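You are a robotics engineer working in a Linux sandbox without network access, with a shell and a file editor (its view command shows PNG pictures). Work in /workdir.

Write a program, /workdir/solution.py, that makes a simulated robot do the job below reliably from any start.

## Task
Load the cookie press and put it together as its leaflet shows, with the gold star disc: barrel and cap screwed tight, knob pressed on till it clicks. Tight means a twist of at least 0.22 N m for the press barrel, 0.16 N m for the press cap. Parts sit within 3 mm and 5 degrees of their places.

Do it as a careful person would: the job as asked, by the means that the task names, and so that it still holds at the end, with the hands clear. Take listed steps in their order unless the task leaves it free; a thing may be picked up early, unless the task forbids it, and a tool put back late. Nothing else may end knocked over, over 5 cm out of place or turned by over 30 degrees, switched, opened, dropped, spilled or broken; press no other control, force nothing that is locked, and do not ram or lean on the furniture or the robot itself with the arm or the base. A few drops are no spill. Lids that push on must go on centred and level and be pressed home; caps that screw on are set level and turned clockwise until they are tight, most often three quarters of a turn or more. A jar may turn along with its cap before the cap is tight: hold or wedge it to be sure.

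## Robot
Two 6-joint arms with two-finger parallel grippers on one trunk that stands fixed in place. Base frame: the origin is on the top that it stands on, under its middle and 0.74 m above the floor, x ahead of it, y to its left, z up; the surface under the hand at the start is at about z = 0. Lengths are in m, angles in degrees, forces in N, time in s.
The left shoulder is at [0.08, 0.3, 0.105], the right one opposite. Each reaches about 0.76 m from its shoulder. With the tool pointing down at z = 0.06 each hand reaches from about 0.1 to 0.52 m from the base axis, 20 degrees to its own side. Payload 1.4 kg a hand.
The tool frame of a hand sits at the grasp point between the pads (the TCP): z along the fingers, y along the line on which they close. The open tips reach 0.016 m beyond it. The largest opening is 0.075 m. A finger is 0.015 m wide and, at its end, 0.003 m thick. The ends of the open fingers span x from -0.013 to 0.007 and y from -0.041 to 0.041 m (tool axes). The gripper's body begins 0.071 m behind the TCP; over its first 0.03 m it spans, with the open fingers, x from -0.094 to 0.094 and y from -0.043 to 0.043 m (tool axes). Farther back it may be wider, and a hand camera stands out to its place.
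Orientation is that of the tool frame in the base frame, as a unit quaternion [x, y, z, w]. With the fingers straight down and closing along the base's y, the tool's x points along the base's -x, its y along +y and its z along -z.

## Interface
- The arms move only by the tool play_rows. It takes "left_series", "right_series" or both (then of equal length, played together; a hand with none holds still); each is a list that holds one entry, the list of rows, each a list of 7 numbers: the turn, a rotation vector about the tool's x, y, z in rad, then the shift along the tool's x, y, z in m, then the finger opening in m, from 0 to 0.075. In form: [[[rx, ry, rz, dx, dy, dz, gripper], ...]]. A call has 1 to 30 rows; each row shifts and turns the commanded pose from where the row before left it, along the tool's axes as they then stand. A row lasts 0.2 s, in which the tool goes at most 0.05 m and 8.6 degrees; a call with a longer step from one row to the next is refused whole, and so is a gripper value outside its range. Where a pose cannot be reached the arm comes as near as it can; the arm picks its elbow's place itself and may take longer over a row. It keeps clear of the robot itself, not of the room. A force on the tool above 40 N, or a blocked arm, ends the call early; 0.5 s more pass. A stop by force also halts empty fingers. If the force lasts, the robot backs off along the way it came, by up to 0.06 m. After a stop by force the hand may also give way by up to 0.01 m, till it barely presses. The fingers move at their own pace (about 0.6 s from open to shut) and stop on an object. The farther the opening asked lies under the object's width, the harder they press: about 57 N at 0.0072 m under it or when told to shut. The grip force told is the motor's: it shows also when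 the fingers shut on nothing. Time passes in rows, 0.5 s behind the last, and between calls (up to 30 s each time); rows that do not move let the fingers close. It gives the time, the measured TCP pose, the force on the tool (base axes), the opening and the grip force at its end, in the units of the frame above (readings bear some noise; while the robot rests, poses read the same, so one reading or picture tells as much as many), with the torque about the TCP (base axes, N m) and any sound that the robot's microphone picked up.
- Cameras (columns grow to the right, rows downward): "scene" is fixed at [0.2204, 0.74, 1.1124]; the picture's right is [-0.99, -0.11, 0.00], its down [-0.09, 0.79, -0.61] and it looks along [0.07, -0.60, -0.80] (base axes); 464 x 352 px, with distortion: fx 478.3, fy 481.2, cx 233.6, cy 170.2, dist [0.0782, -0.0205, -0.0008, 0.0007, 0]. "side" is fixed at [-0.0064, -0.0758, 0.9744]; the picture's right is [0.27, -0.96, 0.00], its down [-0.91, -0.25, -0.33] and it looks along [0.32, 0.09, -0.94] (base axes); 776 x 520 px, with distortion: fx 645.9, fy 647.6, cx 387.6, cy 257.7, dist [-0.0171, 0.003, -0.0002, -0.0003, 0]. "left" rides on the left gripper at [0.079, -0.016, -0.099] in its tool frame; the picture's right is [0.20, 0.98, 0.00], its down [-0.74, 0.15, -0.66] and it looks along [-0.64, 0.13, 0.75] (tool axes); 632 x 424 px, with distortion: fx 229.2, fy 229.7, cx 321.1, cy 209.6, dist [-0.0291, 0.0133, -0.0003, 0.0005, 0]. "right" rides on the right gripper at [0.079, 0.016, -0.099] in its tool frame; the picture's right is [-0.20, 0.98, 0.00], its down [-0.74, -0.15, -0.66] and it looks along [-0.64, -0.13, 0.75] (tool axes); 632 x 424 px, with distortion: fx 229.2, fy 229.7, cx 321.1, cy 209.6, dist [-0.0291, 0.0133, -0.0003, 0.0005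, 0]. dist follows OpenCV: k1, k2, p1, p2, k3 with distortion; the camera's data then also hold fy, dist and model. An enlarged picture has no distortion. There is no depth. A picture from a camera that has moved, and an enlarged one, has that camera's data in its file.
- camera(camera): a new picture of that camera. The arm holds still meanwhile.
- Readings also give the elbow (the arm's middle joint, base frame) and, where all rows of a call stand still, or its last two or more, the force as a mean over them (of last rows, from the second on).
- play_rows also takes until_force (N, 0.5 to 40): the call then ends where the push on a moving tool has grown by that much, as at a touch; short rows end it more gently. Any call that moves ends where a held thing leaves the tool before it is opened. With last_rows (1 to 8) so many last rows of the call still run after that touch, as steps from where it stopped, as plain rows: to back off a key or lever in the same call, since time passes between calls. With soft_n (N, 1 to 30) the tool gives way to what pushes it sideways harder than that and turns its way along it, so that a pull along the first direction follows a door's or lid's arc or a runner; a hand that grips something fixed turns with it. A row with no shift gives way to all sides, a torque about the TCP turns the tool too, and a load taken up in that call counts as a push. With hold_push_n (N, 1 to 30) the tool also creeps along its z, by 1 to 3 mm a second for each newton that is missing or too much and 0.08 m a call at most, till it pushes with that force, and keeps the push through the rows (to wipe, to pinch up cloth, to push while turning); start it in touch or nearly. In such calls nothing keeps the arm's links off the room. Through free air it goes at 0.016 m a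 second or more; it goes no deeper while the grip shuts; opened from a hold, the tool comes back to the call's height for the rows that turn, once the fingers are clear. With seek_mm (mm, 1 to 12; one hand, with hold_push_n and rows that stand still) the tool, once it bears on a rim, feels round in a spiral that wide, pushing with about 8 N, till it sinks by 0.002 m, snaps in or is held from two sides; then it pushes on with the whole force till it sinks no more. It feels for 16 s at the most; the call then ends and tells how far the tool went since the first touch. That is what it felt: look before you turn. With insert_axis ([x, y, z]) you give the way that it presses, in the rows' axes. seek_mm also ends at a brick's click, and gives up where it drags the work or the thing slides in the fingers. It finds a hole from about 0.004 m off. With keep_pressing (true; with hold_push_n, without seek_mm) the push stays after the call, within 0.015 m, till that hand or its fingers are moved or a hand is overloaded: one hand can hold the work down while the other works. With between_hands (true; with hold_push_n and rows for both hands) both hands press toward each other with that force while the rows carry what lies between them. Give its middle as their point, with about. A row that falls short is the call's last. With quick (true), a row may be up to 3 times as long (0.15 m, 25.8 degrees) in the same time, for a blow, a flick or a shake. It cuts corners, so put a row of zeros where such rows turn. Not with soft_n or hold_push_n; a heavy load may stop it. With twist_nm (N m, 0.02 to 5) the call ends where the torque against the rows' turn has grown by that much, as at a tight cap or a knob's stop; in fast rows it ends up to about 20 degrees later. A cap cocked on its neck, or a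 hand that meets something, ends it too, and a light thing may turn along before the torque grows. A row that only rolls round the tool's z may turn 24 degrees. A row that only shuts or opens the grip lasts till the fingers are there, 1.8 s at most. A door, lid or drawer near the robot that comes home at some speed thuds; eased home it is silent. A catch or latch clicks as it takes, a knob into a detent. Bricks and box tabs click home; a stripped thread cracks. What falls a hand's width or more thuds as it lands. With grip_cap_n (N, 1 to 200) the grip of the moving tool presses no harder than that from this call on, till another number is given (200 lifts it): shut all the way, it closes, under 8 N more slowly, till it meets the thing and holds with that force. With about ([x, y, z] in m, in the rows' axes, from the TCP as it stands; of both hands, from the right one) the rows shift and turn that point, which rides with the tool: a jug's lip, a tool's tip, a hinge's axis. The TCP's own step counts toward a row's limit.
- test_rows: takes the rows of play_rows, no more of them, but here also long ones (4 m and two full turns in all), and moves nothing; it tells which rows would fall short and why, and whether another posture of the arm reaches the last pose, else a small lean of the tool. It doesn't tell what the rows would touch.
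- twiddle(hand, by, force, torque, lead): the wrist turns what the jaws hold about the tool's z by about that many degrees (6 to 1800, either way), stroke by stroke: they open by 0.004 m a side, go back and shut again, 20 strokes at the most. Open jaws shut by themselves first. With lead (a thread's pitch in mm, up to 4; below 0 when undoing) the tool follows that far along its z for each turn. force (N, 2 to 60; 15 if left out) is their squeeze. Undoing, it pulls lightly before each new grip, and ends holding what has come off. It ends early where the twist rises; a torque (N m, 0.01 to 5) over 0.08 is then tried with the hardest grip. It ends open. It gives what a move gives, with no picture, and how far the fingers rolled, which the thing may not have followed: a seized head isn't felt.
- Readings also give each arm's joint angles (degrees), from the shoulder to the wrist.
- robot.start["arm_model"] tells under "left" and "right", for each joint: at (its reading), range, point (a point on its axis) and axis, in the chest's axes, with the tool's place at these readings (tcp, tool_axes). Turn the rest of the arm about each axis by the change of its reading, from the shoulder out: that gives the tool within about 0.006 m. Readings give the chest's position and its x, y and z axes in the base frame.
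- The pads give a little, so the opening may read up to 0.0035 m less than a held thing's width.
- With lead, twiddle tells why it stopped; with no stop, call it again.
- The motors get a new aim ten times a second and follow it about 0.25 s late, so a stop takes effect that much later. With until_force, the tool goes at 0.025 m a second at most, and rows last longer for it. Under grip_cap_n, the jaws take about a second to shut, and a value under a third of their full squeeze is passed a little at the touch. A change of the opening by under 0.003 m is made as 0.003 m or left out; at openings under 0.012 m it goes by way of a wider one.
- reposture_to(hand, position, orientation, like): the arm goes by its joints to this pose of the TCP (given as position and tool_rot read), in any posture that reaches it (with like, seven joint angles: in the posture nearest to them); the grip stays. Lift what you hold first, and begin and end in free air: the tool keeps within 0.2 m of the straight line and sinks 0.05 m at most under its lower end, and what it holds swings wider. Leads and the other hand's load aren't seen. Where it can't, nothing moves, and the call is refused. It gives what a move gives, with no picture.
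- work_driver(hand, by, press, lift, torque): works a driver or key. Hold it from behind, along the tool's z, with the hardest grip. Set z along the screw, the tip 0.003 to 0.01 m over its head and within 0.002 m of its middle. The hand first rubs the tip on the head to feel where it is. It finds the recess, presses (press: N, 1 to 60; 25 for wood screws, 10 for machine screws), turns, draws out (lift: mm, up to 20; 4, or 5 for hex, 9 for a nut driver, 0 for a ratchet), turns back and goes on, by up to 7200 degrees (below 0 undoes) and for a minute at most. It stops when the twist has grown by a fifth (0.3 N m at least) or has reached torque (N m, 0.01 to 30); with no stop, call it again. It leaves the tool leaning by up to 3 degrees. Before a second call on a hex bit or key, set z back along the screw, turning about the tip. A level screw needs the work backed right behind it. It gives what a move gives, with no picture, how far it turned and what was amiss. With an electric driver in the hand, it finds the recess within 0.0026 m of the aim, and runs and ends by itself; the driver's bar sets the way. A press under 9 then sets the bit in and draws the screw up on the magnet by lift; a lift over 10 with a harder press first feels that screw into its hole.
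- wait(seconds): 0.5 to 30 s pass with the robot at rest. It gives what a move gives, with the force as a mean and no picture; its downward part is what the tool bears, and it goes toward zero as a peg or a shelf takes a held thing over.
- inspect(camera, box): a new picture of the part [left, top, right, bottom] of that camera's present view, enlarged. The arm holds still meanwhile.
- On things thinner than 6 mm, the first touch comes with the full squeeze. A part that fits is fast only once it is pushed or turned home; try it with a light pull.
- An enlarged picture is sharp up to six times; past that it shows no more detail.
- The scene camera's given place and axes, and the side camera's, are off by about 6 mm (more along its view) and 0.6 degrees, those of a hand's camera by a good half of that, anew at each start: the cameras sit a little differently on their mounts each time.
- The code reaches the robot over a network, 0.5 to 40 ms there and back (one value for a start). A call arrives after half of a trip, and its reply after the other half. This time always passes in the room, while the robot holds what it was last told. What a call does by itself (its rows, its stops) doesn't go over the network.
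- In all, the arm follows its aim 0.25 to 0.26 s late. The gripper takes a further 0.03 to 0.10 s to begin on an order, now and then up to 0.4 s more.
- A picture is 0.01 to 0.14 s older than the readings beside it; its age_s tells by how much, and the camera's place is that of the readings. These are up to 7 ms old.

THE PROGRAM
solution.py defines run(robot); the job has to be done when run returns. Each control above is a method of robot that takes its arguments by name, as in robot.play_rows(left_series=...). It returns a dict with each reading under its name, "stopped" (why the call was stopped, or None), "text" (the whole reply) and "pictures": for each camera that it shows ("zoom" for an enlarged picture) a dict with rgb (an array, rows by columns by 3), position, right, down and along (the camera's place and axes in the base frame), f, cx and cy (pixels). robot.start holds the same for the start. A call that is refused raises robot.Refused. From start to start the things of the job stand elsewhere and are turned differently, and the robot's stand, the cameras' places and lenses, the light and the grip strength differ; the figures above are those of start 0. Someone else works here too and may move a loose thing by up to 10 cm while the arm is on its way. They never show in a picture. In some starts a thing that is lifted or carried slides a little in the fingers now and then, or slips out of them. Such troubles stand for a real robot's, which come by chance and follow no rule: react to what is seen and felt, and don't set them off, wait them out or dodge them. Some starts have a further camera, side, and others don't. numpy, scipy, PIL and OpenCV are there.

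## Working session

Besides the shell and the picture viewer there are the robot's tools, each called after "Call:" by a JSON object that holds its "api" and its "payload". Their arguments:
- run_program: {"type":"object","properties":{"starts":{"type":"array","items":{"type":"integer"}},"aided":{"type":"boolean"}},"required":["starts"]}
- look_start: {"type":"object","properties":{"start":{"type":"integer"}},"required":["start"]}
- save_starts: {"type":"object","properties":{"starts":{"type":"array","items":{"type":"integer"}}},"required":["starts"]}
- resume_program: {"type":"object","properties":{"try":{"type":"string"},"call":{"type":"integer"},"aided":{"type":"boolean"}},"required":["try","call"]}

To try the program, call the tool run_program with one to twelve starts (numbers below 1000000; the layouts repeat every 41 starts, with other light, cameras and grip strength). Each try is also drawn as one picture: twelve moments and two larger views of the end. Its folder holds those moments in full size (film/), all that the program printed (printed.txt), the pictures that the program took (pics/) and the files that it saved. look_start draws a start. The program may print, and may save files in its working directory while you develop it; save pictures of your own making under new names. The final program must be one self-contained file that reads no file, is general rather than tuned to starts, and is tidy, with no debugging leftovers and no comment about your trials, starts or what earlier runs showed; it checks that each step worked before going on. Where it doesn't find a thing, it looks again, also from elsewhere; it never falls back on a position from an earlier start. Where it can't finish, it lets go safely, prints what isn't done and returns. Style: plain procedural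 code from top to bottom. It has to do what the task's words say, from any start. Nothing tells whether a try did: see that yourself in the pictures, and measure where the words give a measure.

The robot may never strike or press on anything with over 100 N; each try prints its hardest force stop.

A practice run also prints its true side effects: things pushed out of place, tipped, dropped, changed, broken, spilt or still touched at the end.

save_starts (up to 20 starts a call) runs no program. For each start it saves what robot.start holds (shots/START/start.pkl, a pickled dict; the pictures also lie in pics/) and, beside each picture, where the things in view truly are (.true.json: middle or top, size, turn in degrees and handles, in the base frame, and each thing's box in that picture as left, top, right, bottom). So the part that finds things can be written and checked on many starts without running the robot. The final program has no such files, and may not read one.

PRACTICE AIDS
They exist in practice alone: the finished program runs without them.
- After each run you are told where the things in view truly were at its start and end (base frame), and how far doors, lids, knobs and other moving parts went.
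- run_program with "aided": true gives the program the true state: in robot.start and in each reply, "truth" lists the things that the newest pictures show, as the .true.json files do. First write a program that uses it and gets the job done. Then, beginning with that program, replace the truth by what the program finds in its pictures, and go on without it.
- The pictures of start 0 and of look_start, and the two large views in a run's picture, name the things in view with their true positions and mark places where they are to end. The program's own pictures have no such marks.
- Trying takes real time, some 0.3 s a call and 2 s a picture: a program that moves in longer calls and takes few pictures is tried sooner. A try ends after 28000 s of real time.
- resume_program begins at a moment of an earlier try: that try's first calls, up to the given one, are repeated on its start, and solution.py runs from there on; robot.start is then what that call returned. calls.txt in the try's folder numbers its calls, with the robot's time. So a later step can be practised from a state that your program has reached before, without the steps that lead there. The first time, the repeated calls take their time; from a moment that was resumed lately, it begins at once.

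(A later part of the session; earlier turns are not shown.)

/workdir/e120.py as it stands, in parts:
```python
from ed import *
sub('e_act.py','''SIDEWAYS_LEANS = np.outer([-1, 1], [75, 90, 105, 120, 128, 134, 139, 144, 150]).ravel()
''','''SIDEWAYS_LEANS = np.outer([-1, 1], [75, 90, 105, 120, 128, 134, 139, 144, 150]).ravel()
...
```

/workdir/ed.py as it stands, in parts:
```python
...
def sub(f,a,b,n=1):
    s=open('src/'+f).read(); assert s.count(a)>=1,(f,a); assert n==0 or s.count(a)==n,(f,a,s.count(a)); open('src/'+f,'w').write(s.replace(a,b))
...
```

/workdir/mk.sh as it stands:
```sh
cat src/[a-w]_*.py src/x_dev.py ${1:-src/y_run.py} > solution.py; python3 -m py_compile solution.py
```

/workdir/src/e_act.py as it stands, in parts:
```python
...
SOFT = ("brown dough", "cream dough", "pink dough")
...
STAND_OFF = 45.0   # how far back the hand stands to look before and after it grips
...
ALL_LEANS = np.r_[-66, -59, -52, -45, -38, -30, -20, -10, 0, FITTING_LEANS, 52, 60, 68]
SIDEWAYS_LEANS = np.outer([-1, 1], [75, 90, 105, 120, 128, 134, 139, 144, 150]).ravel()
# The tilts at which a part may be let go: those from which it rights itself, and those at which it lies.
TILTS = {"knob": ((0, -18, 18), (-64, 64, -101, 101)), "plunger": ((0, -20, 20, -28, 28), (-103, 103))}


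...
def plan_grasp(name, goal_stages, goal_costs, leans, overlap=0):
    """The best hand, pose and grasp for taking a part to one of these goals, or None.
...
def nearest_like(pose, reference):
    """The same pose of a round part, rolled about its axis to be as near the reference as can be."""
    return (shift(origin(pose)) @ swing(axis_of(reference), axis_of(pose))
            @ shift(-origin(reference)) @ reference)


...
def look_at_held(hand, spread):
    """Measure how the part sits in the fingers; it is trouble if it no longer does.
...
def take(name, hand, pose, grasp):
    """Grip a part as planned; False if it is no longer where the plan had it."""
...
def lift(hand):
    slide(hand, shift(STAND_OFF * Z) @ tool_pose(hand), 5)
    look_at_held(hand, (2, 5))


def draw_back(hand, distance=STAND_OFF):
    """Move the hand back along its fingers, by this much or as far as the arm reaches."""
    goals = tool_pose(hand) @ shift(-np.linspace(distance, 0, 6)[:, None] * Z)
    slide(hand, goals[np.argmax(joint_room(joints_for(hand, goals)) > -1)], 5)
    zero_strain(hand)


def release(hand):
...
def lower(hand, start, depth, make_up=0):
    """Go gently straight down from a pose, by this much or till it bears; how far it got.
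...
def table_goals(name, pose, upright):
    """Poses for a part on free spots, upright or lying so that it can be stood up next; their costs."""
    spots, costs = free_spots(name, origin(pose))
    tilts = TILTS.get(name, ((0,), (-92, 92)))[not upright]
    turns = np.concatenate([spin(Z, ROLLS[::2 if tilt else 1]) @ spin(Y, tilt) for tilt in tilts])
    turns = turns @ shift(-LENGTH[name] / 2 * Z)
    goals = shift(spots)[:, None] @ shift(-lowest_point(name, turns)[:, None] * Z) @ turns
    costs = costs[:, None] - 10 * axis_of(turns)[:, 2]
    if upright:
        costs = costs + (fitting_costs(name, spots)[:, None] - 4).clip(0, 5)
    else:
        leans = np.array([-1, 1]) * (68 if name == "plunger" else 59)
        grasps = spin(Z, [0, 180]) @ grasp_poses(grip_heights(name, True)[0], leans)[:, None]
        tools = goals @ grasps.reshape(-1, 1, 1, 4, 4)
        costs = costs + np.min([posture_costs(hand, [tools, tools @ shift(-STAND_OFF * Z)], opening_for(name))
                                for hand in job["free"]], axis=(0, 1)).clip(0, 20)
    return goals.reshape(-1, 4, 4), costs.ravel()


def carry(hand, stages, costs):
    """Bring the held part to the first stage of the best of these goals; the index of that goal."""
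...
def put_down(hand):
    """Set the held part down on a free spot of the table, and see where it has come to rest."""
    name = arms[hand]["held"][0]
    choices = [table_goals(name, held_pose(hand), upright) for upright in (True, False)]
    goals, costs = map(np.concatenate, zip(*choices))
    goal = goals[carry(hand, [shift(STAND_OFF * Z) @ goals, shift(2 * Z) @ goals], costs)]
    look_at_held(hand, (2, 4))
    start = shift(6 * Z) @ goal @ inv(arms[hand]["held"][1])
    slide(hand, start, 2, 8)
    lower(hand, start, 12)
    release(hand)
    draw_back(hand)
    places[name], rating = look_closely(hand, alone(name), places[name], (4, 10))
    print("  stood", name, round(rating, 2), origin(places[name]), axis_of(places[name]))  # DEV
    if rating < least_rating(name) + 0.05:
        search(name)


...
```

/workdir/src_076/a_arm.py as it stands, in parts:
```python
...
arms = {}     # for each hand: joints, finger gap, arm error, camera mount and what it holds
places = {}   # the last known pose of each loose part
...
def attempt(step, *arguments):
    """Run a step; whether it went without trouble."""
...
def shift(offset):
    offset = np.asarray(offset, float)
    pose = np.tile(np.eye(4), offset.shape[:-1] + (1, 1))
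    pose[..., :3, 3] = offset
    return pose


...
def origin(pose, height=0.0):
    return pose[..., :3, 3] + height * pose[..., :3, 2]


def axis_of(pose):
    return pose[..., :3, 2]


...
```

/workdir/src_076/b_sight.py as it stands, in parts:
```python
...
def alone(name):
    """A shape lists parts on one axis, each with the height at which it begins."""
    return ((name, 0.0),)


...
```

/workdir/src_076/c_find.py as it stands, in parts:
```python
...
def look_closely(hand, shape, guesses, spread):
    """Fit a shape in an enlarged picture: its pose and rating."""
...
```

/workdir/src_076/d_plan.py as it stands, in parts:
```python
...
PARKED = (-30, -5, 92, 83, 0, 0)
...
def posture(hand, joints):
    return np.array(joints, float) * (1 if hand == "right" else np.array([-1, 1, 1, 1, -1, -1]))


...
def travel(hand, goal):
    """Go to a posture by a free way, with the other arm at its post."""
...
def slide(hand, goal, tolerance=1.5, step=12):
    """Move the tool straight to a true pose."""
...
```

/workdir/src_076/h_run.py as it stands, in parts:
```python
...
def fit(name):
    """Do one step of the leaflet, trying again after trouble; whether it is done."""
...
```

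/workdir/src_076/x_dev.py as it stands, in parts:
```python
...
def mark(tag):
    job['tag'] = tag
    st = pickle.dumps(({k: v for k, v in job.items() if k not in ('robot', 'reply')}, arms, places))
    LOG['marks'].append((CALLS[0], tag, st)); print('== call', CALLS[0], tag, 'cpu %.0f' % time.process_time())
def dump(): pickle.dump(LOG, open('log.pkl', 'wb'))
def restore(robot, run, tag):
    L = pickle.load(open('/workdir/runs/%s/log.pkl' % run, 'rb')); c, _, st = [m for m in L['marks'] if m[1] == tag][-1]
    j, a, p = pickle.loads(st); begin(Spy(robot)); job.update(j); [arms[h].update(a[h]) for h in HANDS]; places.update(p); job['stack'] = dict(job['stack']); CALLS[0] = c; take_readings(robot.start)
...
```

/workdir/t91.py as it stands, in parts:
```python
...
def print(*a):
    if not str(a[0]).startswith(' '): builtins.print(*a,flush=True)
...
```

View /workdir/my/m.png

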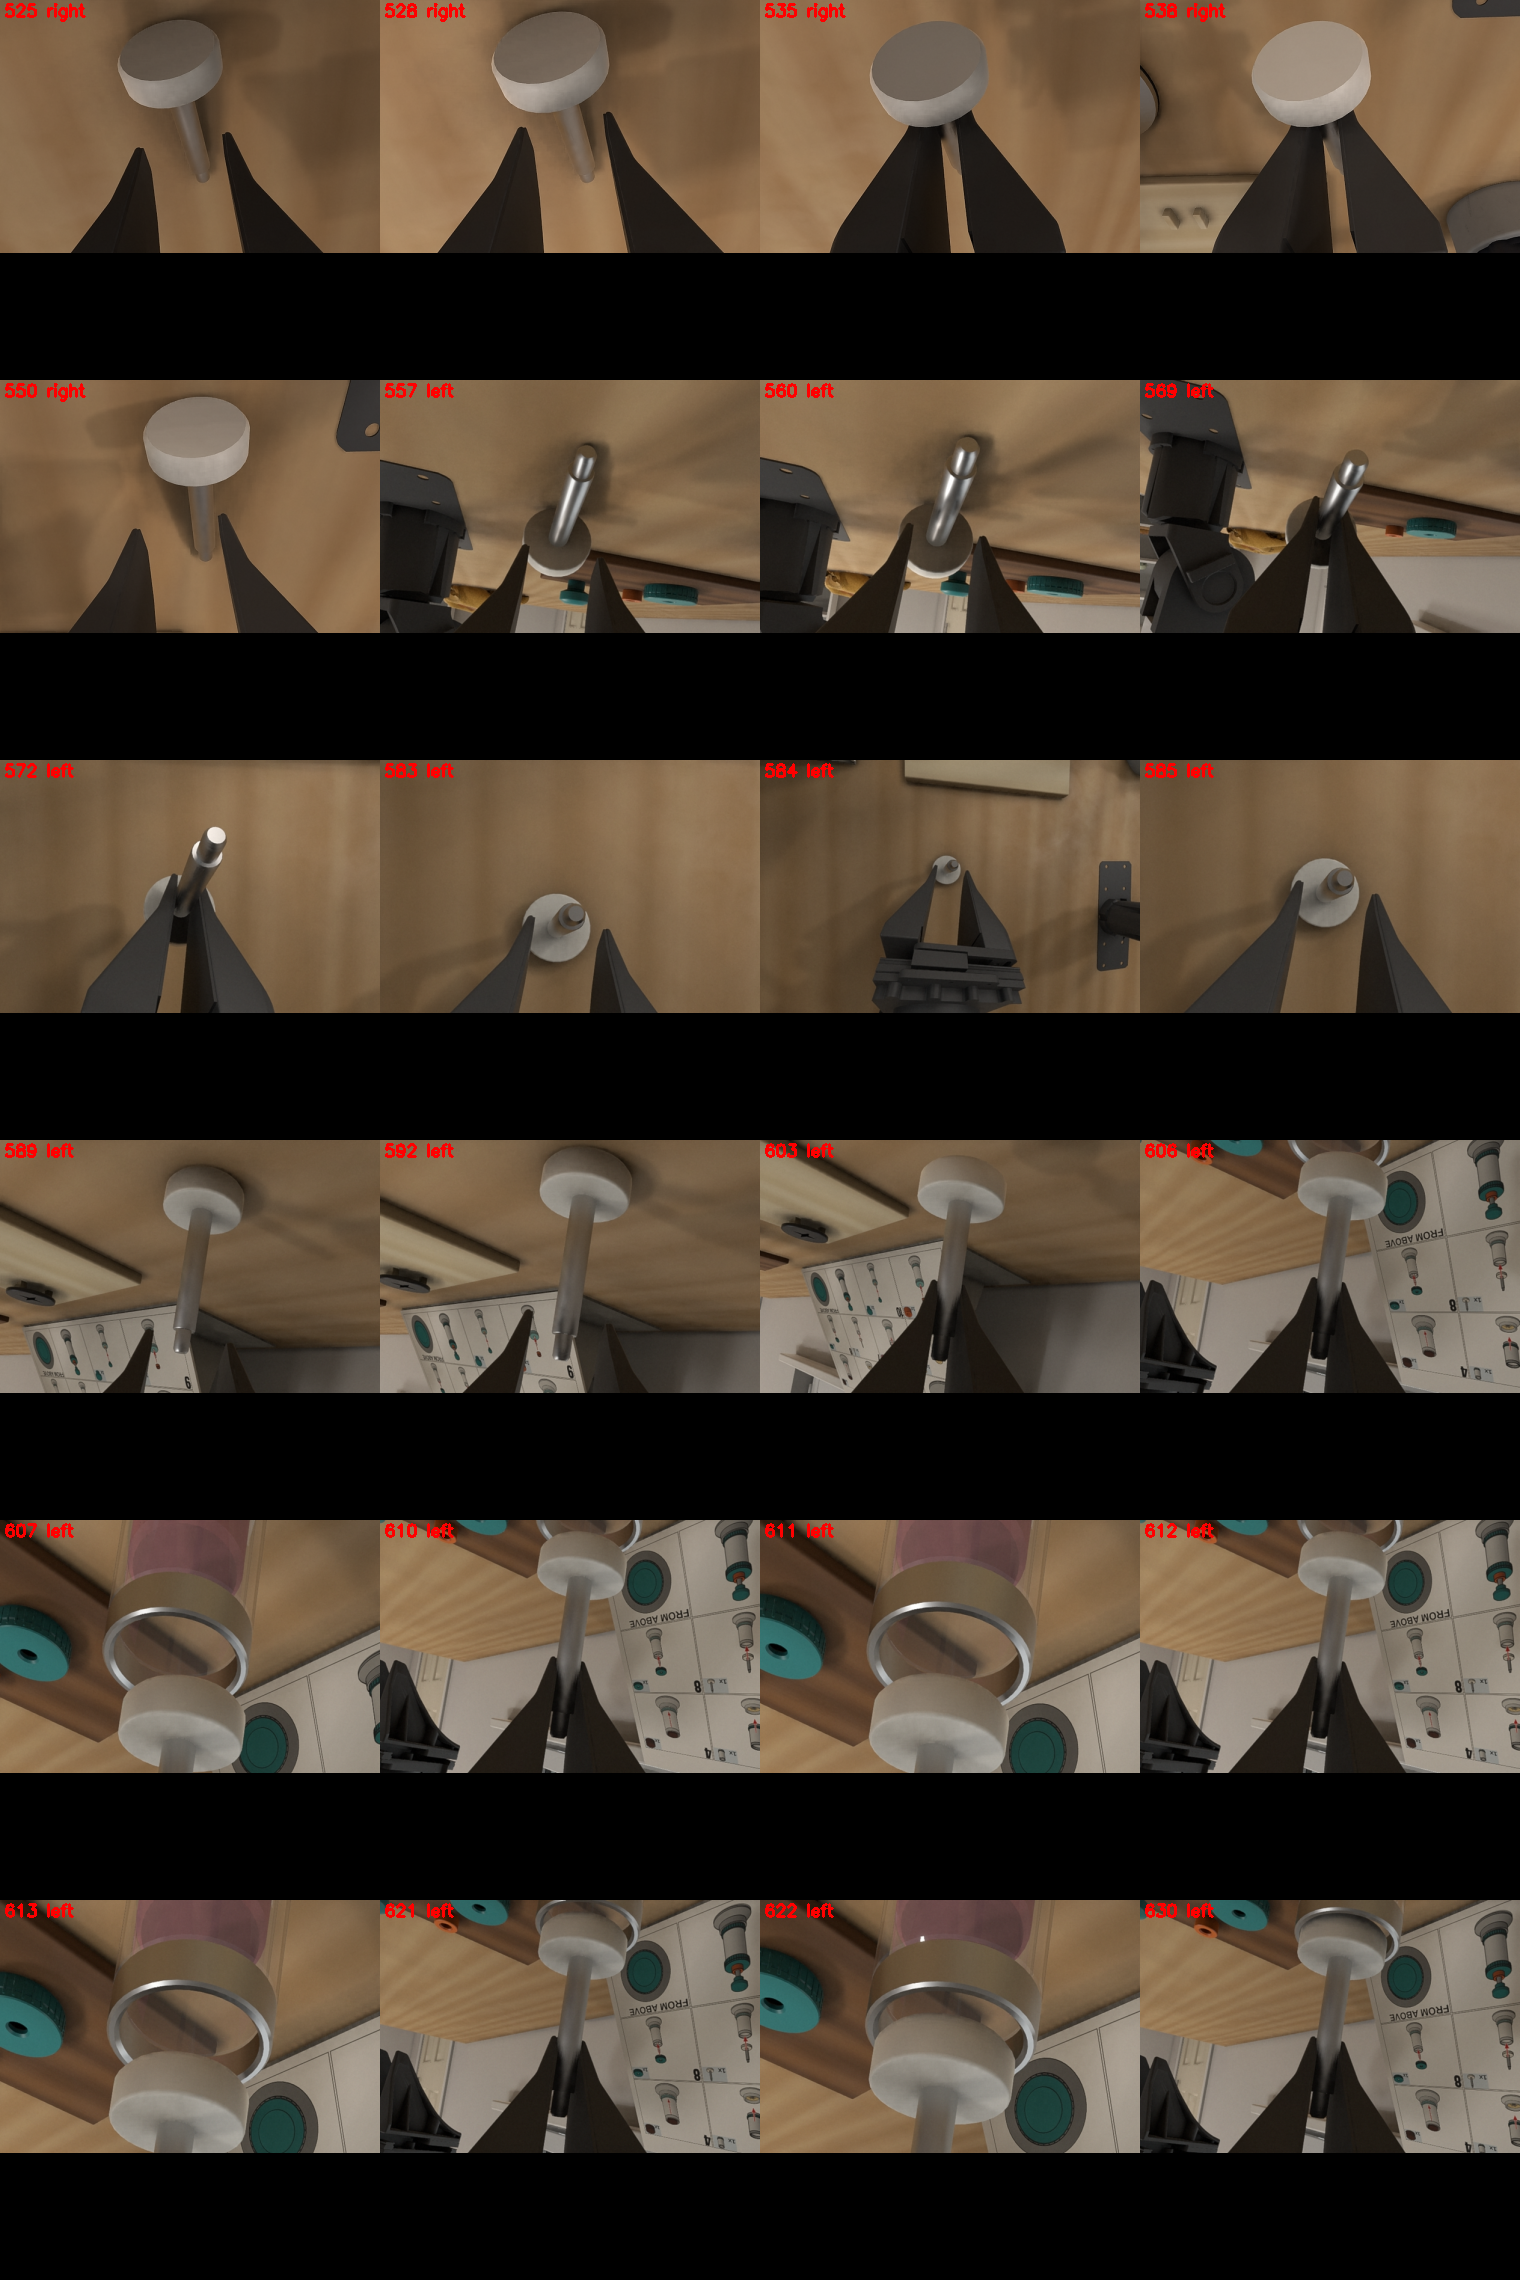

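```bash
cd /workdir && (for a in "knob 64" "knob 101" "knob 180" "barrel 180" "plunger 180"; do echo "== $a"; python3 t91.py $a 3 8; done > o1.txt 2>&1 & for a in "cap 180" "cap 90" "collar 90" "pink_dough 90" "gold_disc 0" "gold_disc 180"; do echo "== $a"; python3 t91.py $a 4 8; done > o2.txt 2>&1; wait); cat o1.txt o2.txt | cut -c1-230
```

```text
== knob 64
102 [198 -69] h172 | r 45@20 -> [159 -24] t18 | FIT r 31 5s
39 [346 247] h-16 | l 52@20 -> [ 159 -135] t18 | FIT l 45 2s
101 [364 204] h105 | l 38@20 -> [ 400 -160] t0 | FIT l 38 4s
68 [170 492] h107 | l 45@20 -> [159 -35] t18 | FIT l 38 2s
43 [437  88] h170 | l -20@20 -> [163  -2] t18 | FIT l 31 3s
70 [ 401 -488] h-105 | r 52@20 -> [160 -64] t18 | FIT l 38 3s
90 [416 -74] h-87 | r 52@20 -> [377 -24] t18 | FIT l 31 4s
84 [ 433 -413] h-54 | r 60@20 -> [160  -4] t18 | FIT l 31 2s
== knob 101
102 [198 -69] h172 | l -59@20 -> [163 -17] t18 | FIT r 31 2s
39 [346 247] h-16 | l 105@20 -> [ 157 -126] t64 | r -20@20 -> [160 -60] t0 | FIT r 31 7s
101 [364 204] h105 | l 68@24 -> [ 397 -155] t18 | FIT l 38 2s
68 [170 492] h107 | l 90@20 -> [162 -26] t64 | r -30@20 -> [220 -60] t0 | FIT l 38 6s
43 [437  88] h170 | r -59@20 -> [162  -4] t18 | FIT l 31 2s
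70 [ 401 -488] h-105 | r 90@20 -> [162 -73] t64 | r 52@20 -> [ 160 -144] t18 | FIT l 38 6s
90 [416 -74] h-87 | r -59@20 -> [ 337 -424] t18 | FIT r 31 1s
84 [ 433 -413] h-54 | r 105@20 -> [162 -33] t64 | r 52@20 -> [159  35] t18 | FIT r 38 5s
== knob 180
102 [241 313] h-150 | l 144@17 -> [157 -85] t101 | r 68@24 -> [160 -24] t18 | FIT r 31 3s
39 [198 -69] h172 | r 144@17 -> [ 162 -154] t101 | r 68@24 -> [160 -84] t18 | FIT r 31 4s
66 [ 390 -401] h141 | r 144@17 -> [ 162 -134] t101 | r 68@24 -> [160 -64] t18 | FIT r 31 3s
46 [391 474] h102 | l 144@17 -> [152 -27] t101 | r -59@20 -> [196 -77] t18 | FIT l 38 3s
70 [ 401 -488] h-105 | r -139@20 -> [167 -72] t101 | l -59@20 -> [ 215 -120] t18 | FIT l 38 3s
95 [ 282 -425] h-122 | r 144@17 -> [157 -14] t101 | l -59@22 -> [215  -1] t18 | FIT l 31 3s
90 [416 -74] h-87 | r -139@20 -> [382 -34] t101 | r 90@20 -> [157   6] t64 | r 60@20 -> [377 -24] t18 | FIT l 31 7s
108 [ 433 -413] h-54 | r -139@20 -> [167 -52] t101 | l -59@22 -> [163  22] t18 | FIT r 31 3s
== barrel 180
102 [241 313] h-150 | l 139@80 -> [150  31] t92 | r -45@92 -> [160 -40] t0 | FIT r 24 1s
39 [198 -69] h172 | r 139@80 -> [133 -25] t92 | l 60@92 -> [160 -80] t0 | FIT r 17 2s
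66 [391 474] h102 | l 139@80 -> [133   5] t92 | r 68@92 -> [360 320] t0 | FIT l 31 2s
46 [170 492] h107 | l 139@80 -> [133   5] t92 | r 68@92 -> [260 340] t0 | FIT l 24 1s
43 [ 401 -488] h-105 | r 139@80 -> [133 -45] t92 | l 60@92 -> [160  20] t0 | FIT r 31 2s
70 [ 282 -425] h-122 | r 139@80 -> [ 169 -151] t92 | l -45@92 -> [160 -60] t0 | FIT l 31 1s
90 [ 433 -413] h-54 | r 139@80 -> [ 270 -402] t92 | r 90@92 -> [ 299 -453] t92 | r 68@68 -> [ 340 -400] t0 | FIT r 24 2s
108 [252  64] h144 | l 139@80 -> [186  85] t92 | r -45@92 -> [ 340 -360] t0 | FIT r 24 2s
== plunger 180
102 [241 313] h-150 | l 120@28 -> [152  99] t103 | r -59@28 -> [169 -36] t28 | FIT l 38 2s
39 [198 -69] h172 | l 134@28 -> [152  19] t103 | r -59@28 -> [178 -46] t28 | FIT r 24 3s
66 [ 390 -401] h141 | r 120@28 -> [152 -79] t103 | l -59@28 -> [178 -13] t28 | FIT r 24 2s
46 [391 474] h102 | l 120@28 -> [139  -4] t103 | r -66@28 -> [ 309 -403] t28 | FIT r 24 2s
70 [ 401 -488] h-105 | r 120@28 -> [ 152 -139] t103 | l -59@28 -> [357 333] t20 | FIT l 31 2s
95 [ 282 -425] h-122 | r 120@28 -> [152 -39] t103 | l -59@28 -> [174  32] t28 | FIT r 31 2s
90 [416 -74] h-87 | l 128@28 -> [322 346] t103 | l 105@28 -> [282 406] t103 | l 90@28 -> [180  55] t103 | r -59@28 -> [ 292 -432] t20 | FIT r 24 5s
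108 [ 433 -413] h-54 | r 120@28 -> [152 -59] t103 | l -59@28 -> [312 432] t20 | FIT l 31 2s
== cap 180
99 [323 495] h29 | l -134@4 -> [163 166] t92 | l 75@12 -> [161  87] t92 | l 90@12 -> [318 292] t92 | l 75@12 -> [158 127] t92 | l 90@12 -> [358 292] t92 | l 90@12 -> [356 386] t92 12s
108 [222 386] h-164 | l -134@4 -> [163  46] t92 | l 105@12 -> [158 -12] t92 | l 105@12 -> [158  67] t92 | l 105@12 -> [158 -12] t92 | l 105@12 -> [158  67] t92 | l 105@12 -> [158   7] t92 10s
82 [ 448 -335] h-141 | r -134@4 -> [ 396 -386] t92 | r 90@12 -> [ 316 -426] t92 | r 75@12 -> [163 -86] t92 | r 105@12 -> [156  13] t92 | r 105@12 -> [158 -67] t92 | r 105@12 -> [156  13] t92 11s
106 [381 460] h-120 | l -134@4 -> [163   6] t92 | l 105@12 -> [218 -12] t92 | l 105@12 -> [156 -53] t92 | l 105@12 -> [158  27] t92 | l 105@12 -> [156 -33] t92 | l 105@12 -> [218 -32] t92 11s
39 [ 457 -156] h81 | l -134@4 -> [166 -94] t92 | l 105@12 -> [158   7] t92 | l 105@12 -> [156 -53] t92 | l 105@12 -> [158  27] t92 | l 90@12 -> [318 252] t92 | l 75@12 -> [163  46] t92 12s
43 [227 -41] h130 | l -134@4 -> [163   6] t92 | l 105@12 -> [158  87] t92 | l 105@12 -> [158  27] t92 | l 105@12 -> [158 107] t92 | l 105@12 -> [158  27] t92 | l 105@12 -> [198 -12] t92 10s
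109 [236 481] h-42 | l -134@4 -> [226 -14] t92 | l 90@12 -> [163 -33] t92 | l 105@12 -> [218 -52] t92 | l 105@12 -> [158 -12] t92 | l 105@12 -> [218 -32] t92 | l 105@12 -> [158 -52] t92 9s
52 [456 419] h142 | l -134@4 -> [376 386] t92 | l 90@12 -> [316 426] t92 | l 75@12 -> [163   6] t92 | l 90@12 -> [361 352] t92 | l 75@12 -> [163   6] t92 | l 90@12 -> [341 352] t92 9s
== cap 90
99 [323 495] h29 | l 90@12 -> [316 426] t92 | l 75@12 -> [158 127] t92 | l 90@12 -> [338 292] t92 | l 75@12 -> [158 127] t92 | l 75@12 -> [161  67] t92 | l 90@12 -> [338 292] t92 10s
108 [440 -23] h155 | r -105@12 -> [ 361 -407] t92 | r 75@12 -> [166  -5] t92 | r 105@12 -> [158  52] t92 | r 105@12 -> [158 -27] t92 | r 105@12 -> [158  32] t92 | r 105@12 -> [158 -47] t92 8s
43 [ 448 -335] h-141 | r -38@14 -> [ 360 -360] t0 | FIT r 31 1s
101 [381 460] h-120 | l -38@14 -> [360 400] t0 | FIT l 31 1s
39 [ 457 -156] h81 | r 105@12 -> [158 -67] t92 | r 105@12 -> [158  -7] t92 | r 105@12 -> [158 -87] t92 | r 105@12 -> [158 -27] t92 | r 105@12 -> [ 158 -107] t92 | r 105@12 -> [158 -47] t92 9s
43 [227 -41] h130 | l -38@14 -> [160   0] t0 | FIT l 31 1s
109 [236 481] h-42 | l 75@12 -> [166 -14] t92 | l 90@12 -> [358 387] t92 | l 75@12 -> [166 -14] t92 | l 90@12 -> [318 427] t92 | l 75@12 -> [227 -17] t92 | l 75@12 -> [166 -14] t92 9s
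52 [456 419] h142 | l -38@14 -> [380 380] t0 | FIT l 31 1s
== collar 90
99 [323 495] h29 | l 90@12 -> [316 406] t92 | l 90@12 -> [338 313] t92 | l 90@12 -> [378 366] t92 | l 90@12 -> [316 406] t92 | l 90@12 -> [336 346] t92 | l 90@12 -> [336 426] t92 10s
108 [440 -23] h155 | r 120@12 -> [158 -26] t92 | l 105@12 -> [158  66] t92 | r 105@12 -> [158 -26] t92 | l 105@12 -> [158  66] t92 | r 105@12 -> [158 -26] t92 | r 90@12 -> [ 158 -126] t92 10s
43 [ 448 -335] h-141 | r 105@12 -> [158  -6] t92 | l 90@12 -> [158  86] t92 | r 105@12 -> [158  -6] t92 | l 90@12 -> [158  86] t92 | r 105@12 -> [158  -6] t92 | l 90@12 -> [158  86] t92 9s
101 [381 460] h-120 | l 90@12 -> [316 406] t92 | l 90@12 -> [361 353] t92 | l 75@12 -> [163  66] t92 | l 90@12 -> [261 246] t92 | l 75@12 -> [321 246] t92 | l 75@12 -> [163  46] t92 10s
39 [ 457 -156] h81 | r 105@12 -> [158  -6] t92 | l 90@12 -> [158  86] t92 | r 105@12 -> [158 -46] t92 | l 105@12 -> [158  46] t92 | r 105@12 -> [158 -46] t92 | l 105@12 -> [158  66] t92 10s
43 [227 -41] h130 | l 105@12 -> [161   6] t92 | l 105@12 -> [158  86] t92 | r 105@12 -> [158  -6] t92 | l 90@12 -> [158  86] t92 | r 105@12 -> [158  -6] t92 | l 90@12 -> [158  86] t92 9s
109 [236 481] h-42 | l 75@12 -> [165 -15] t92 | r 90@12 -> [178 -86] t92 | l 105@12 -> [158   6] t92 | r 105@12 -> [158 -86] t92 | l 105@12 -> [158   6] t92 | r 105@12 -> [198 -66] t92 8s
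52 [444  38] h-65 | l 120@12 -> [158   6] t92 | l 90@12 -> [341 373] t92 | l 75@12 -> [165   4] t92 | r 90@12 -> [ 341 -413] t92 | r 90@12 -> [ 401 -393] t92 | r 75@12 -> [ 334 -424] t92 8s
== pink_dough 90
99 [323 495] h29 | l 90@22 -> [334 430] t92 | l 75@22 -> [337 351] t92 | l 75@22 -> [314 430] t92 | l 75@22 -> [357 391] t92 | l 75@22 -> [314 430] t92 | l 75@22 -> [357 391] t92 14s
108 [440 -23] h155 | r 75@22 -> [ 362 -348] t92 | r 75@22 -> [ 357 -431] t92 | r 75@22 -> [ 402 -348] t92 | r 90@22 -> [ 357 -431] t92 | r 75@22 -> [ 294 -410] t92 | r 75@22 -> [ 362 -368] t92 10s
43 [ 448 -335] h-141 | r 105@22 -> [ 417 -431] t92 | r 75@22 -> [ 445 -349] t92 | r 90@22 -> [ 397 -431] t92 | r 90@22 -> [ 305 -409] t92 | r 90@22 -> [ 385 -409] t92 | r 75@22 -> [ 445 -389] t92 10s
101 [381 460] h-120 | l 90@22 -> [377 391] t92 | l 90@22 -> [357 268] t92 | l 75@22 -> [362 328] t92 | l 75@22 -> [357 268] t92 | l 75@22 -> [362 328] t92 | l 90@22 -> [317 288] t92 12s
39 [ 457 -156] h81 | r 105@22 -> [ 157 -111] t92 | l 105@22 -> [154  -9] t92 | l 105@22 -> [157  71] t92 | r 105@22 -> [157 -71] t92 | l 105@22 -> [154  30] t92 | l 90@22 -> [157 111] t92 15s
43 [227 -41] h130 | l 105@22 -> [162  31] t92 | l 105@22 -> [197  -8] t92 | l 105@22 -> [162  51] t92 | r 105@22 -> [157 -51] t92 | l 105@22 -> [162  51] t92 | r 105@22 -> [197 -31] t92 13s
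109 [236 481] h-42 | l 75@22 -> [337 431] t92 | l 90@22 -> [342 328] t92 | l 75@22 -> [337 431] t92 | l 90@22 -> [382 348] t92 | l 75@22 -> [337 431] t92 | l 90@22 -> [274 430] t92 11s
52 [456 419] h142 | l 105@22 -> [382 368] t92 | l 75@22 -> [314 430] t92 | l 75@22 -> [362 368] t92 | l 75@22 -> [294 430] t92 | l 75@22 -> [377 431] t92 | l 75@22 -> [342 348] t92 11s
== gold_disc 0
99 [323 495] h0 | FIT l 17 0s
108 [222 386] h0 | FIT l 17 0s
82 [ 448 -335] h0 | FIT r 24 0s
106 [381 460] h0 | FIT l 17 0s
39 [235 200] h0 | FIT r 31 0s
43 [227 -41] h0 | FIT l 24 0s
109 [236 481] h0 | FIT l 24 0s
52 [456 419] h0 | FIT l 24 0s
== gold_disc 180
99 [323 495] h29 | FIT l 17 0s
108 [222 386] h-164 | FIT l 17 0s
82 [ 448 -335] h-141 | FIT r 24 0s
106 [381 460] h-120 | FIT l 17 0s
39 [235 200] h-83 | FIT r 31 0s
43 [227 -41] h130 | FIT l 24 0s
109 [236 481] h-42 | FIT l 24 0s
52 [456 419] h142 | FIT l 24 0s
```

```bash
cd /workdir && cat > e121.py <<'EOF'
from ed import *
sub('e_act.py','''# The tilts at which a part may be let go: those from which it rights itself, and those at which it lies.
TILTS = {"knob": ((0, -18, 18), (-64, 64, -101, 101)), "plunger": ((0, -20, 20, -28, 28), (-103, 103))}
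''','''# The tilts from which a part rights itself when it is let go, and those at which it stays lying.
SLANTS = {**dict.fromkeys(("cap", "collar", *SOFT), (30,)), "knob": (18,), "plunger": (20, 28)}
LYING_TILTS = {"knob": (64, 101), "plunger": (103,)}
''')
sub('e_act.py','''    tilts = TILTS.get(name, ((0,), (-92, 92)))[not upright]
''','''    tilts = SLANTS.get(name, ()) if upright else LYING_TILTS.get(name, (92,))
    tilts = [0] * upright + [way * tilt for tilt in tilts for way in (-1, 1)]
''')
sub('e_act.py','''    draw_back(hand)
    places[name], rating = look_closely(hand, alone(name), places[name], (4, 10))
''','''    draw_back(hand)
    if 0.8 < axis_of(goal)[2] < 0.99:
        places[name] = nearest_like(shift(origin(places[name]) * [1, 1, 0]), places[name])
    places[name], rating = look_closely(hand, alone(name), places[name], (4, 10))
''')
EOF
python3 e121.py; (for a in "cap 180" "cap 90" "pink_dough 0" "collar 0"; do echo "== $a"; python3 t91.py $a 3 8; done > o1.txt 2>&1 & for a in  "collar 90" "pink_dough 90" "cap 0" "plunger 0"; do echo "== $a"; python3 t91.py $a 4 8; done > o2.txt 2>&1; wait); cat o1.txt o2.txt | cut -c1-230
```

```text
== cap 180
102 [241 313] h-150 | l -134@4 -> [166 -14] t92 | r -45@12 -> [159 -76] t30 | FIT l 38 4s
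39 [198 -69] h172 | l -134@4 -> [163 146] t92 | l 60@12 -> [336 260] t30 | l 10@12 -> [160 -80] t0 | FIT r 24 8s
66 [391 474] h102 | l -134@4 -> [166 -34] t92 | l 68@12 -> [160 -96] t30 | FIT r 24 4s
46 [170 492] h107 | l -134@4 -> [361 412] t92 | l 60@12 -> [159 -16] t30 | FIT r 24 4s
43 [ 401 -488] h-105 | r -134@4 -> [ 361 -412] t92 | r 60@12 -> [159  -3] t30 | FIT l 31 4s
70 [ 282 -425] h-122 | r -134@4 -> [161 -87] t92 | l -45@12 -> [163 -17] t30 | FIT r 31 4s
90 [ 433 -413] h-54 | r -134@4 -> [ 336 -426] t92 | r 68@12 -> [ 396 -418] t30 | FIT r 24 3s
108 [252  64] h144 | r -134@4 -> [163 -26] t92 | r 68@12 -> [160  36] t30 | FIT r 31 5s
== cap 90
102 [241 313] h-150 | l -52@12 -> [163  61] t30 | FIT r 24 2s
39 [198 -69] h172 | r 68@12 -> [162 -23] t30 | FIT r 24 2s
66 [391 474] h102 | l 60@12 -> [160 -36] t30 | FIT r 24 1s
46 [170 492] h107 | l 68@12 -> [160 -16] t30 | FIT r 24 1s
43 [437  88] h170 | l -45@12 -> [163   1] t30 | FIT l 31 2s
70 [ 401 -488] h-105 | r 60@12 -> [160 -83] t30 | FIT l 31 1s
90 [416 -74] h-87 | r 68@12 -> [ 316 -417] t30 | FIT r 24 1s
84 [ 433 -413] h-54 | r 105@12 -> [ 358 -427] t92 | r 60@12 -> [159  16] t30 | FIT r 31 3s
== pink_dough 0
102 [241 313] h0 | FIT l 31 0s
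39 [198 -69] h0 | FIT r 24 0s
66 [ 390 -401] h0 | FIT r 24 0s
46 [391 474] h0 | FIT l 31 0s
70 [ 401 -488] h0 | FIT r 31 0s
95 [ 282 -425] h0 | FIT r 31 0s
90 [ 433 -413] h0 | FIT r 24 0s
108 [252  64] h0 | FIT r 24 0s
== collar 0
102 [241 313] h0 | FIT l 31 0s
39 [198 -69] h0 | FIT r 24 0s
66 [ 390 -401] h0 | FIT r 24 0s
46 [391 474] h0 | FIT l 31 0s
70 [ 401 -488] h0 | FIT r 31 0s
95 [ 282 -425] h0 | FIT r 31 0s
90 [416 -74] h0 | FIT r 31 0s
108 [ 433 -413] h0 | FIT r 31 0s
== collar 90
99 [323 495] h29 | l -52@12 -> [163 100] t30 | FIT r 31 1s
108 [440 -23] h155 | r 120@12 -> [158 -26] t92 | r -45@12 -> [161 -76] t30 | FIT l 31 3s
43 [ 448 -335] h-141 | r -52@12 -> [157   2] t30 | FIT l 31 1s
101 [381 460] h-120 | l -52@12 -> [381 -96] t30 | FIT l 31 1s
39 [ 457 -156] h81 | r 68@12 -> [161 -43] t30 | FIT r 24 1s
43 [227 -41] h130 | r 68@12 -> [159  -3] t30 | FIT l 31 1s
109 [236 481] h-42 | l 60@12 -> [159   3] t30 | FIT r 31 1s
52 [444  38] h-65 | l -59@12 -> [162   2] t30 | FIT r 24 1s
== pink_dough 90
99 [323 495] h29 | l -45@22 -> [364 416] t30 | FIT l 24 1s
108 [440 -23] h155 | r -59@15 -> [ 358 -365] t30 | FIT r 24 1s
43 [ 448 -335] h-141 | r -45@22 -> [ 421 -394] t30 | FIT r 31 1s
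101 [381 460] h-120 | l -45@22 -> [363 374] t30 | FIT l 31 1s
39 [ 457 -156] h81 | r 60@22 -> [158  -5] t30 | FIT r 24 2s
43 [227 -41] h130 | r 60@22 -> [158  14] t30 | FIT r 31 2s
109 [236 481] h-42 | l 60@22 -> [158 -14] t30 | FIT r 24 2s
52 [456 419] h142 | l 60@22 -> [158   5] t30 | FIT r 24 2s
== cap 0
99 [323 495] h0 | FIT l 31 0s
108 [222 386] h0 | FIT l 31 0s
82 [ 448 -335] h0 | FIT r 31 0s
106 [381 460] h0 | FIT l 31 0s
39 [ 457 -156] h0 | FIT r 24 0s
43 [227 -41] h0 | FIT l 31 0s
109 [236 481] h0 | FIT l 31 0s
52 [456 419] h0 | FIT l 31 0s
== plunger 0
99 [323 495] h0 | FIT l 31 0s
108 [222 386] h0 | FIT l 31 0s
82 [ 448 -335] h0 | FIT r 31 0s
106 [381 460] h0 | FIT l 31 0s
39 [ 457 -156] h0 | FIT r 24 0s
43 [227 -41] h0 | FIT l 31 0s
109 [236 481] h0 | FIT l 31 0s
52 [456 419] h0 | FIT l 31 0s
```

```bash
cd /workdir && grep "== call" runs/076_start35/dev.txt; cat > x_exp.py <<'EOF'
def lay(name, tilt):
    LYING_TILTS[name] = (tilt,)
    goals, costs = table_goals(name, places[name], False)
    del LYING_TILTS[name]
    stages = [shift(2 * Z) @ goals, shift(STAND_OFF * Z) @ goals]
    for overlap in (0, 1, 4):
        plan = plan_grasp(name, stages, costs, ALL_LEANS, overlap)
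        if plan: break
    hand = plan[0]
    assert take(name, *plan)
    lift(hand)
    goal = goals[carry(hand, stages[::-1], costs)]
    look_at_held(hand, (2, 4))
    start = shift(6 * Z) @ goal @ inv(arms[hand]["held"][1])
    slide(hand, start, 2, 8); lower(hand, start, 12); release(hand); draw_back(hand)
    print('laid', name, origin(places[name]), axis_of(places[name]))
    travel(hand, posture(hand, PARKED))
    places.pop(name)
def run(robot):
    try:
        restore(robot, '076_start35', 'cream dough')
        for name, tilt in (('pink dough', 72), ('plunger', 0), ('cap', 84), ('collar', 74), ('knob', 0)):
            if tilt: attempt(lay, name, tilt); mark('laid ' + name)
            print(name, fit(name)); mark(name)
    except Exception: builtins.print(traceback.format_exc()[-900:])
    dump()
EOF
sh mk.sh x_exp.py
```

```text
== call 132 surveyed cpu 41
== call 174 gold disc cpu 44
== call 397 barrel cpu 59
== call 437 brown dough cpu 63
== call 482 cream dough cpu 67
== call 521 pink dough cpu 71
== call 1301 end cpu 136
```

Call:
{"api": "resume_program", "payload": {"try": "076_start35", "call": 482}}

```text
start 35: the program ran to its end; ended at 1204 s after 604 calls; force stops 0; side effects: none; picture: runs/078_start35/film.png
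truly, at the start (base frame, m): cookie press foot middle [0.313, -0.174, 0.017], turned -91.0 degrees; gold star disc middle [0.291, -0.029, 0.02], turned -91.0 degrees; brown dough round middle [0.138, -0.064, 0.012], turned -55.0 degrees; cream dough round middle [0.341, 0.058, 0.022], turned -115.0 degrees; pink dough round middle [0.418, -0.28, 0.017], turned 90.0 degrees; press plunger middle [0.425, -0.542, 0.012], turned 161.0 degrees; orange stop collar middle [0.3, -0.43, 0.017], turned -90.0 degrees; press barrel middle [0.219, -0.205, 0.026], turned 94.0 degrees; press cap middle [0.314, -0.359, 0.018], turned 5.0 degrees; plunger knob middle [0.223, -0.43, 0.025], turned 144.0 degrees; press parts board middle [0.305, -0.38, 0.005], turned -90.0 degrees; dough board middle [0.292, 0.011, 0.009], turned -91.0 degrees; black cross disc middle [0.373, -0.031, 0.02], turned -91.0 degrees; silver sun disc middle [0.209, -0.028, 0.02], turned -91.0 degrees; yellow t-shirt middle [0.097, -0.994, 0.026], its own corners (two of the hem, then the upper outer ends) [[-0.017, -1.015, 0.002], [0.064, -1.015, 0.001], [0.115, -0.937, 0.004], [0.101, -0.999, 0.027]], the middle of its top edge [0.008, -0.959, 0.004], 23% lying open
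truly, at the end (base frame, m): cookie press foot middle [0.308, -0.166, 0.017], turned 92.0 degrees; gold star disc middle [0.308, -0.166, 0.022], turned 72.0 degrees; brown dough round middle [0.308, -0.166, 0.036], turned -72.0 degrees; cream dough round middle [0.308, -0.167, 0.06], turned -144.0 degrees; pink dough round middle [0.308, -0.165, 0.084], turned -33.0 degrees; press plunger middle [0.308, -0.166, 0.137], turned -11.0 degrees; orange stop collar middle [0.308, -0.166, 0.144], turned -135.0 degrees; press barrel middle [0.308, -0.166, 0.076], turned -145.0 degrees; press cap middle [0.308, -0.166, 0.129], turned 110.0 degrees; plunger knob middle [0.308, -0.166, 0.183], turned -65.0 degrees; black cross disc middle [0.373, -0.031, 0.02], turned -91.0 degrees; silver sun disc middle [0.209, -0.028, 0.02], turned -91.0 degrees; dough board middle [0.292, 0.011, 0.009], turned -91.0 degrees; cookie press leaflet middle [0.569, -0.137, 0.133], turned -92.0 degrees; press parts board middle [0.305, -0.38, 0.005], turned -90.0 degrees
[509] laid pink dough [350.96 212.63  21.16] [-0.73 -0.62  0.29]
[598] pink dough True
[708] plunger True
[728] trouble: the right hand did not get there: it met something
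[859] cap True
[887] laid collar [367.89 208.13  16.26] [-0.74 -0.62  0.26]
[980] collar True
[1086] knob True
```

```bash
cd /workdir && grep -v "^  press\|^  aim" runs/078_start35/dev.txt | cut -c1-220 | head -120
```

```text
  plan pink dough ('right', [-8.0, 18.0, 107.0, 51.0, -10.0, 91.0], -30, 22) 4.4 0
  see pink dough 0.8 [-0.56 -3.22 -1.28] 0.4
  see pink dough 0.75 [ 0.3   0.24 -0.02] 0.6
  [495] stopped in row 1 (right hand): the held thing left the tool; the commanded pose is now the measured one | stopped in row 1 (right hand): the held thing left the tool; the commanded pose is now the measured one
  lower 12.0 [ 2.17  4.82 -3.48] [-0.05 -0.38 -0.74  0.03  0.01  0.08] -1.7
laid pink dough [350.96 212.63  21.16] [-0.73 -0.62  0.29]
== call 511 laid pink dough cpu 3
  found pink dough [322.42 191.51  20.02] [0.75 0.66 0.  ] 0.82
  plan pink dough ('left', [1.0, 31.0, 99.0, 68.0, 26.0, -32.0], 60, 22) -3.6 0
  see pink dough 0.75 [ 0.66 -2.   -1.46] 0.5
  see pink dough 0.8 [-0.12 -0.03  0.13] 0.0
  [536] stopped in row 1 (left hand): the held thing left the tool; the commanded pose is now the measured one | stopped in row 1 (left hand): the held thing left the tool; the commanded pose is now the measured one
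  lower 12.0 [ 4.92 -0.66 -6.32] [ 0.95 -0.34 -3.38 -0.02 -0.05  0.01] 0.0
  stood pink dough 0.78 [360.89 244.86   0.96] [0. 0. 1.]
  plan pink dough ('left', [0.0, -4.0, 135.0, 23.0, 29.0, 47.0], 38, 22) 3.1 0
  see pink dough 0.75 [-0.66 -0.02 -0.78] 0.3
  see pink dough 0.72 [ 0.01 -1.33  0.04] 0.1
  [566] stopped in row 1 (left hand): the held thing left the tool; the commanded pose is now the measured one | stopped in row 1 (left hand): the held thing left the tool; the commanded pose is now the measured one
  held pink dough 0.76 [13.28  0.56 24.23] [-0.61 -0.   -0.79] was [12.58  0.74 25.31] gap 36.4
  lower 10.0 [ -0.36   0.56 -11.  ] [-0.27  0.18  0.71 -0.   -0.02  0.02] 0.0
  height pink dough [ 307.43 -166.72    1.75] rest 0.62 0.33 [0. 0.] part 0.67 0.20 [ 0.  -0.5]
pink dough True
== call 598 pink dough cpu 11
  plan plunger None inf 0
  plan plunger ('right', [-39.0, 35.0, 82.0, 53.0, -4.0, 50.0], 105, 28) 13.7 0
  see plunger 0.65 [-0.87 -0.7  -2.19] 0.5
  see plunger 0.62 [ 0.22  1.54 -0.4 ] 0.2
  held plunger 0.65 [26.11 -0.61 -0.4 ] [-0.96 -0.01  0.27] was [26.04  0.65  0.22] gap 9.9
  lower 12.0 [ 0.19  0.78 -9.38] [ 0.81 -0.14 -3.99 -0.02 -0.03 -0.06] 0.0
  stood plunger 0.67 [ 167.69 -219.97   19.13] [-0.18  0.96 -0.23]
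  plan plunger ('right', [79.0, 14.0, 129.0, 66.0, 21.0, -15.0], 68, 28) -0.5 0
  see plunger 0.69 [ 0.14  0.14 -4.24] 0.4
  see plunger 0.65 [-0.09 -0.59  1.19] 1.0
  held plunger 0.57 [26.12 -0.68 18.44] [-0.93 -0.   -0.36] was [24.78  0.96 17.65] gap 10.1
  lower 12.0 [-0.36  3.59 -3.25] [ 0.65  0.1  -1.01  0.01 -0.04  0.02] -1.7
  stood plunger 0.77 [330.31 216.99   5.07] [-0.01 -0.01  1.  ]
  plan plunger ('right', [63.0, 45.0, 60.0, 34.0, 0.0, 2.0], 38, 58) 3.6 0
  see plunger 0.79 [ 1.71 -0.73 -2.09] 0.4
  see plunger 0.78 [0.21 0.15 0.65] 0.3
  held plunger 0.81 [32.24 -0.6  49.36] [-0.61 -0.   -0.79] was [32.52 -0.59 50.69] gap 9.9
  lower 40.0 [  0.73  -0.74 -38.37] [ 0.35  0.4  -0.64  0.02 -0.08 -0.01] 0.0
  height plunger [ 307.81 -166.87   -1.15] rest 0.56 0.34 [0. 0.] part 0.65 0.27 [0.  2.5]
plunger True
== call 708 plunger cpu 19
  plan cap ('right', [7.0, -12.0, 143.0, 30.0, 43.0, 65.0], 45, 12) 9.1 0
  see cap 0.89 [-0.02 -2.89  0.47] 0.3
  see cap 0.91 [-0.51 -0.25 -0.06] 0.1
trouble: the right hand did not get there: it met something
== call 728 laid cap cpu 21
  lower 12.0 [ 2.15  4.73 -0.64] [ 0.39  0.65 -2.03  0.02 -0.03  0.  ] -1.7
  stood cap 0.85 [302.23 264.68   4.83] [ 0. -0.  1.]
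  plan cap ('right', [68.0, 49.0, 66.0, 18.0, 4.0, 6.0], 45, 12) 5.1 0
  see cap 0.8 [-2.53  0.93 -0.36] 0.0
  see cap 0.86 [-0.26 -0.19 -0.19] 0.1
  held cap 0.85 [ 7.3  -0.4  16.49] [-0.71 -0.   -0.71] was [ 8.53  0.56 16.31] gap 55.4
  lower 61.0 [  0.29   1.   -53.53] [ 2.85  1.66 -3.24  0.05 -0.07  0.01] 0.0
  stroke 18 0 [ 0.1   0.07  0.08  0.02 -0.04] [-2.27  3.2  -5.31]
  regrip 0.78 [ 309.57 -165.89  122.91]
  stroke 18 0 [ 0.17  0.09  0.07  0.12  0.16  0.1  -0.05 -0.04] [-1.55  2.62 -2.56]
  regrip 0.76 [ 309.37 -165.64  121.64]
  stroke 18 0 [0.25 0.26 0.18 0.23 0.18 0.24 0.22 0.26 0.27 0.3  0.08 0.03] [-1.5   3.08 -2.2 ]
  regrip 0.78 [ 309.52 -166.13  120.34]
  stroke 18 20 [0.32 0.33] [-3.69 -1.14 -6.69]
  height cap [ 306.76 -169.29    0.79] rest 0.52 0.30 [0. 0.] part 0.64 0.24 [0. 0.]
cap True
== call 859 cap cpu 27
  plan collar ('right', [-7.0, 25.0, 108.0, 65.0, 25.0, -47.0], -30, 12) 7.9 0
  see collar 0.85 [-0.18 -1.01  0.76] 0.6
  see collar 0.84 [-0.06 -0.36 -0.04] 0.2
  lower 12.0 [ 1.36  3.05 -3.07] [ 0.21  0.46 -1.37  0.03 -0.07 -0.01] -1.7
laid collar [367.89 208.13  16.26] [-0.74 -0.62  0.26]
== call 889 laid collar cpu 30
  found collar [365.77 202.21  12.58] [-0.76 -0.64 -0.  ] 0.79
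  plan collar ('left', [-4.0, 34.0, 93.0, 68.0, 18.0, -39.0], 68, 12) -0.6 0
  see collar 0.75 [-2.03  2.16 -0.34] 0.0
  see collar 0.75 [-0.73 -1.73  0.1 ] 0.2
  held collar 0.82 [ 8.46  0.45 11.57] [-0.92 -0.01 -0.38] was [ 7.74  3.72 10.95] gap 25.0
  lower 12.0 [ 0.2  -0.73 -5.99] [ 2.74 -2.42 -6.68 -0.02 -0.04  0.09] 0.0
  stood collar 0.8 [302.29 240.     0.26] [ 0. -0.  1.]
  plan collar ('right', [66.0, 50.0, 62.0, 27.0, -0.0, 2.0], 38, 12) 4.7 0
  see collar 0.81 [-1.69  2.33  3.65] 0.3
  see collar 0.79 [-0.09 -0.33  0.69] 0.1
  held collar 0.81 [ 7.08 -0.28 16.16] [-0.61 -0.   -0.79] was [ 7.86  0.17 17.15] gap 24.7
  lower 51.0 [  0.32   0.44 -45.46] [ 1.61  0.43 -2.55  0.06  0.01  0.1 ] 0.0
  height collar [ 305.84 -168.58    1.96] rest 0.54 0.32 [0. 0.] part 0.71 0.18 [0.5 0. ]
collar True
== call 980 collar cpu 38
  plan knob ('right', [-28.0, -24.0, 144.0, 43.0, 26.0, 61.0], 31, 20) 4.7 0
  plan knob ('right', [-22.0, -26.0, 146.0, 42.0, 34.0, 66.0], 38, 20) 4.6 0
  see knob 0.74 [-2.34 -2.66  0.01] 3.3
  see knob 0.75 [0.44 0.08 0.38] 0.3
  held knob 0.72 [12.78 -0.12 22.86] [-0.61  0.   -0.79] was [12.06  0.49 23.54] gap 36.9
  lower 18.0 [ 0.83 -0.24 -4.12] [ 0.38  0.84 -2.17  0.03 -0.02  0.02] -7.2
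  feel 0 [-3.8  -1.   -8.32]
  [1070] None | heard: snap
  click at 19 True [ -0.98  -0.91 -15.85  -0.01  -0.04   0.02]
  lower 19.0 [  0.44  -0.81 -13.53] [ 0.64  1.44 -3.51  0.02 -0.09 -0.04] 0.0
  height knob [ 310.56 -166.46   -0.51] rest 0.55 0.32 [0. 0.] part 0.75 0.14 [ 0.  -0.5]
knob True
== call 1086 knob cpu 46
```

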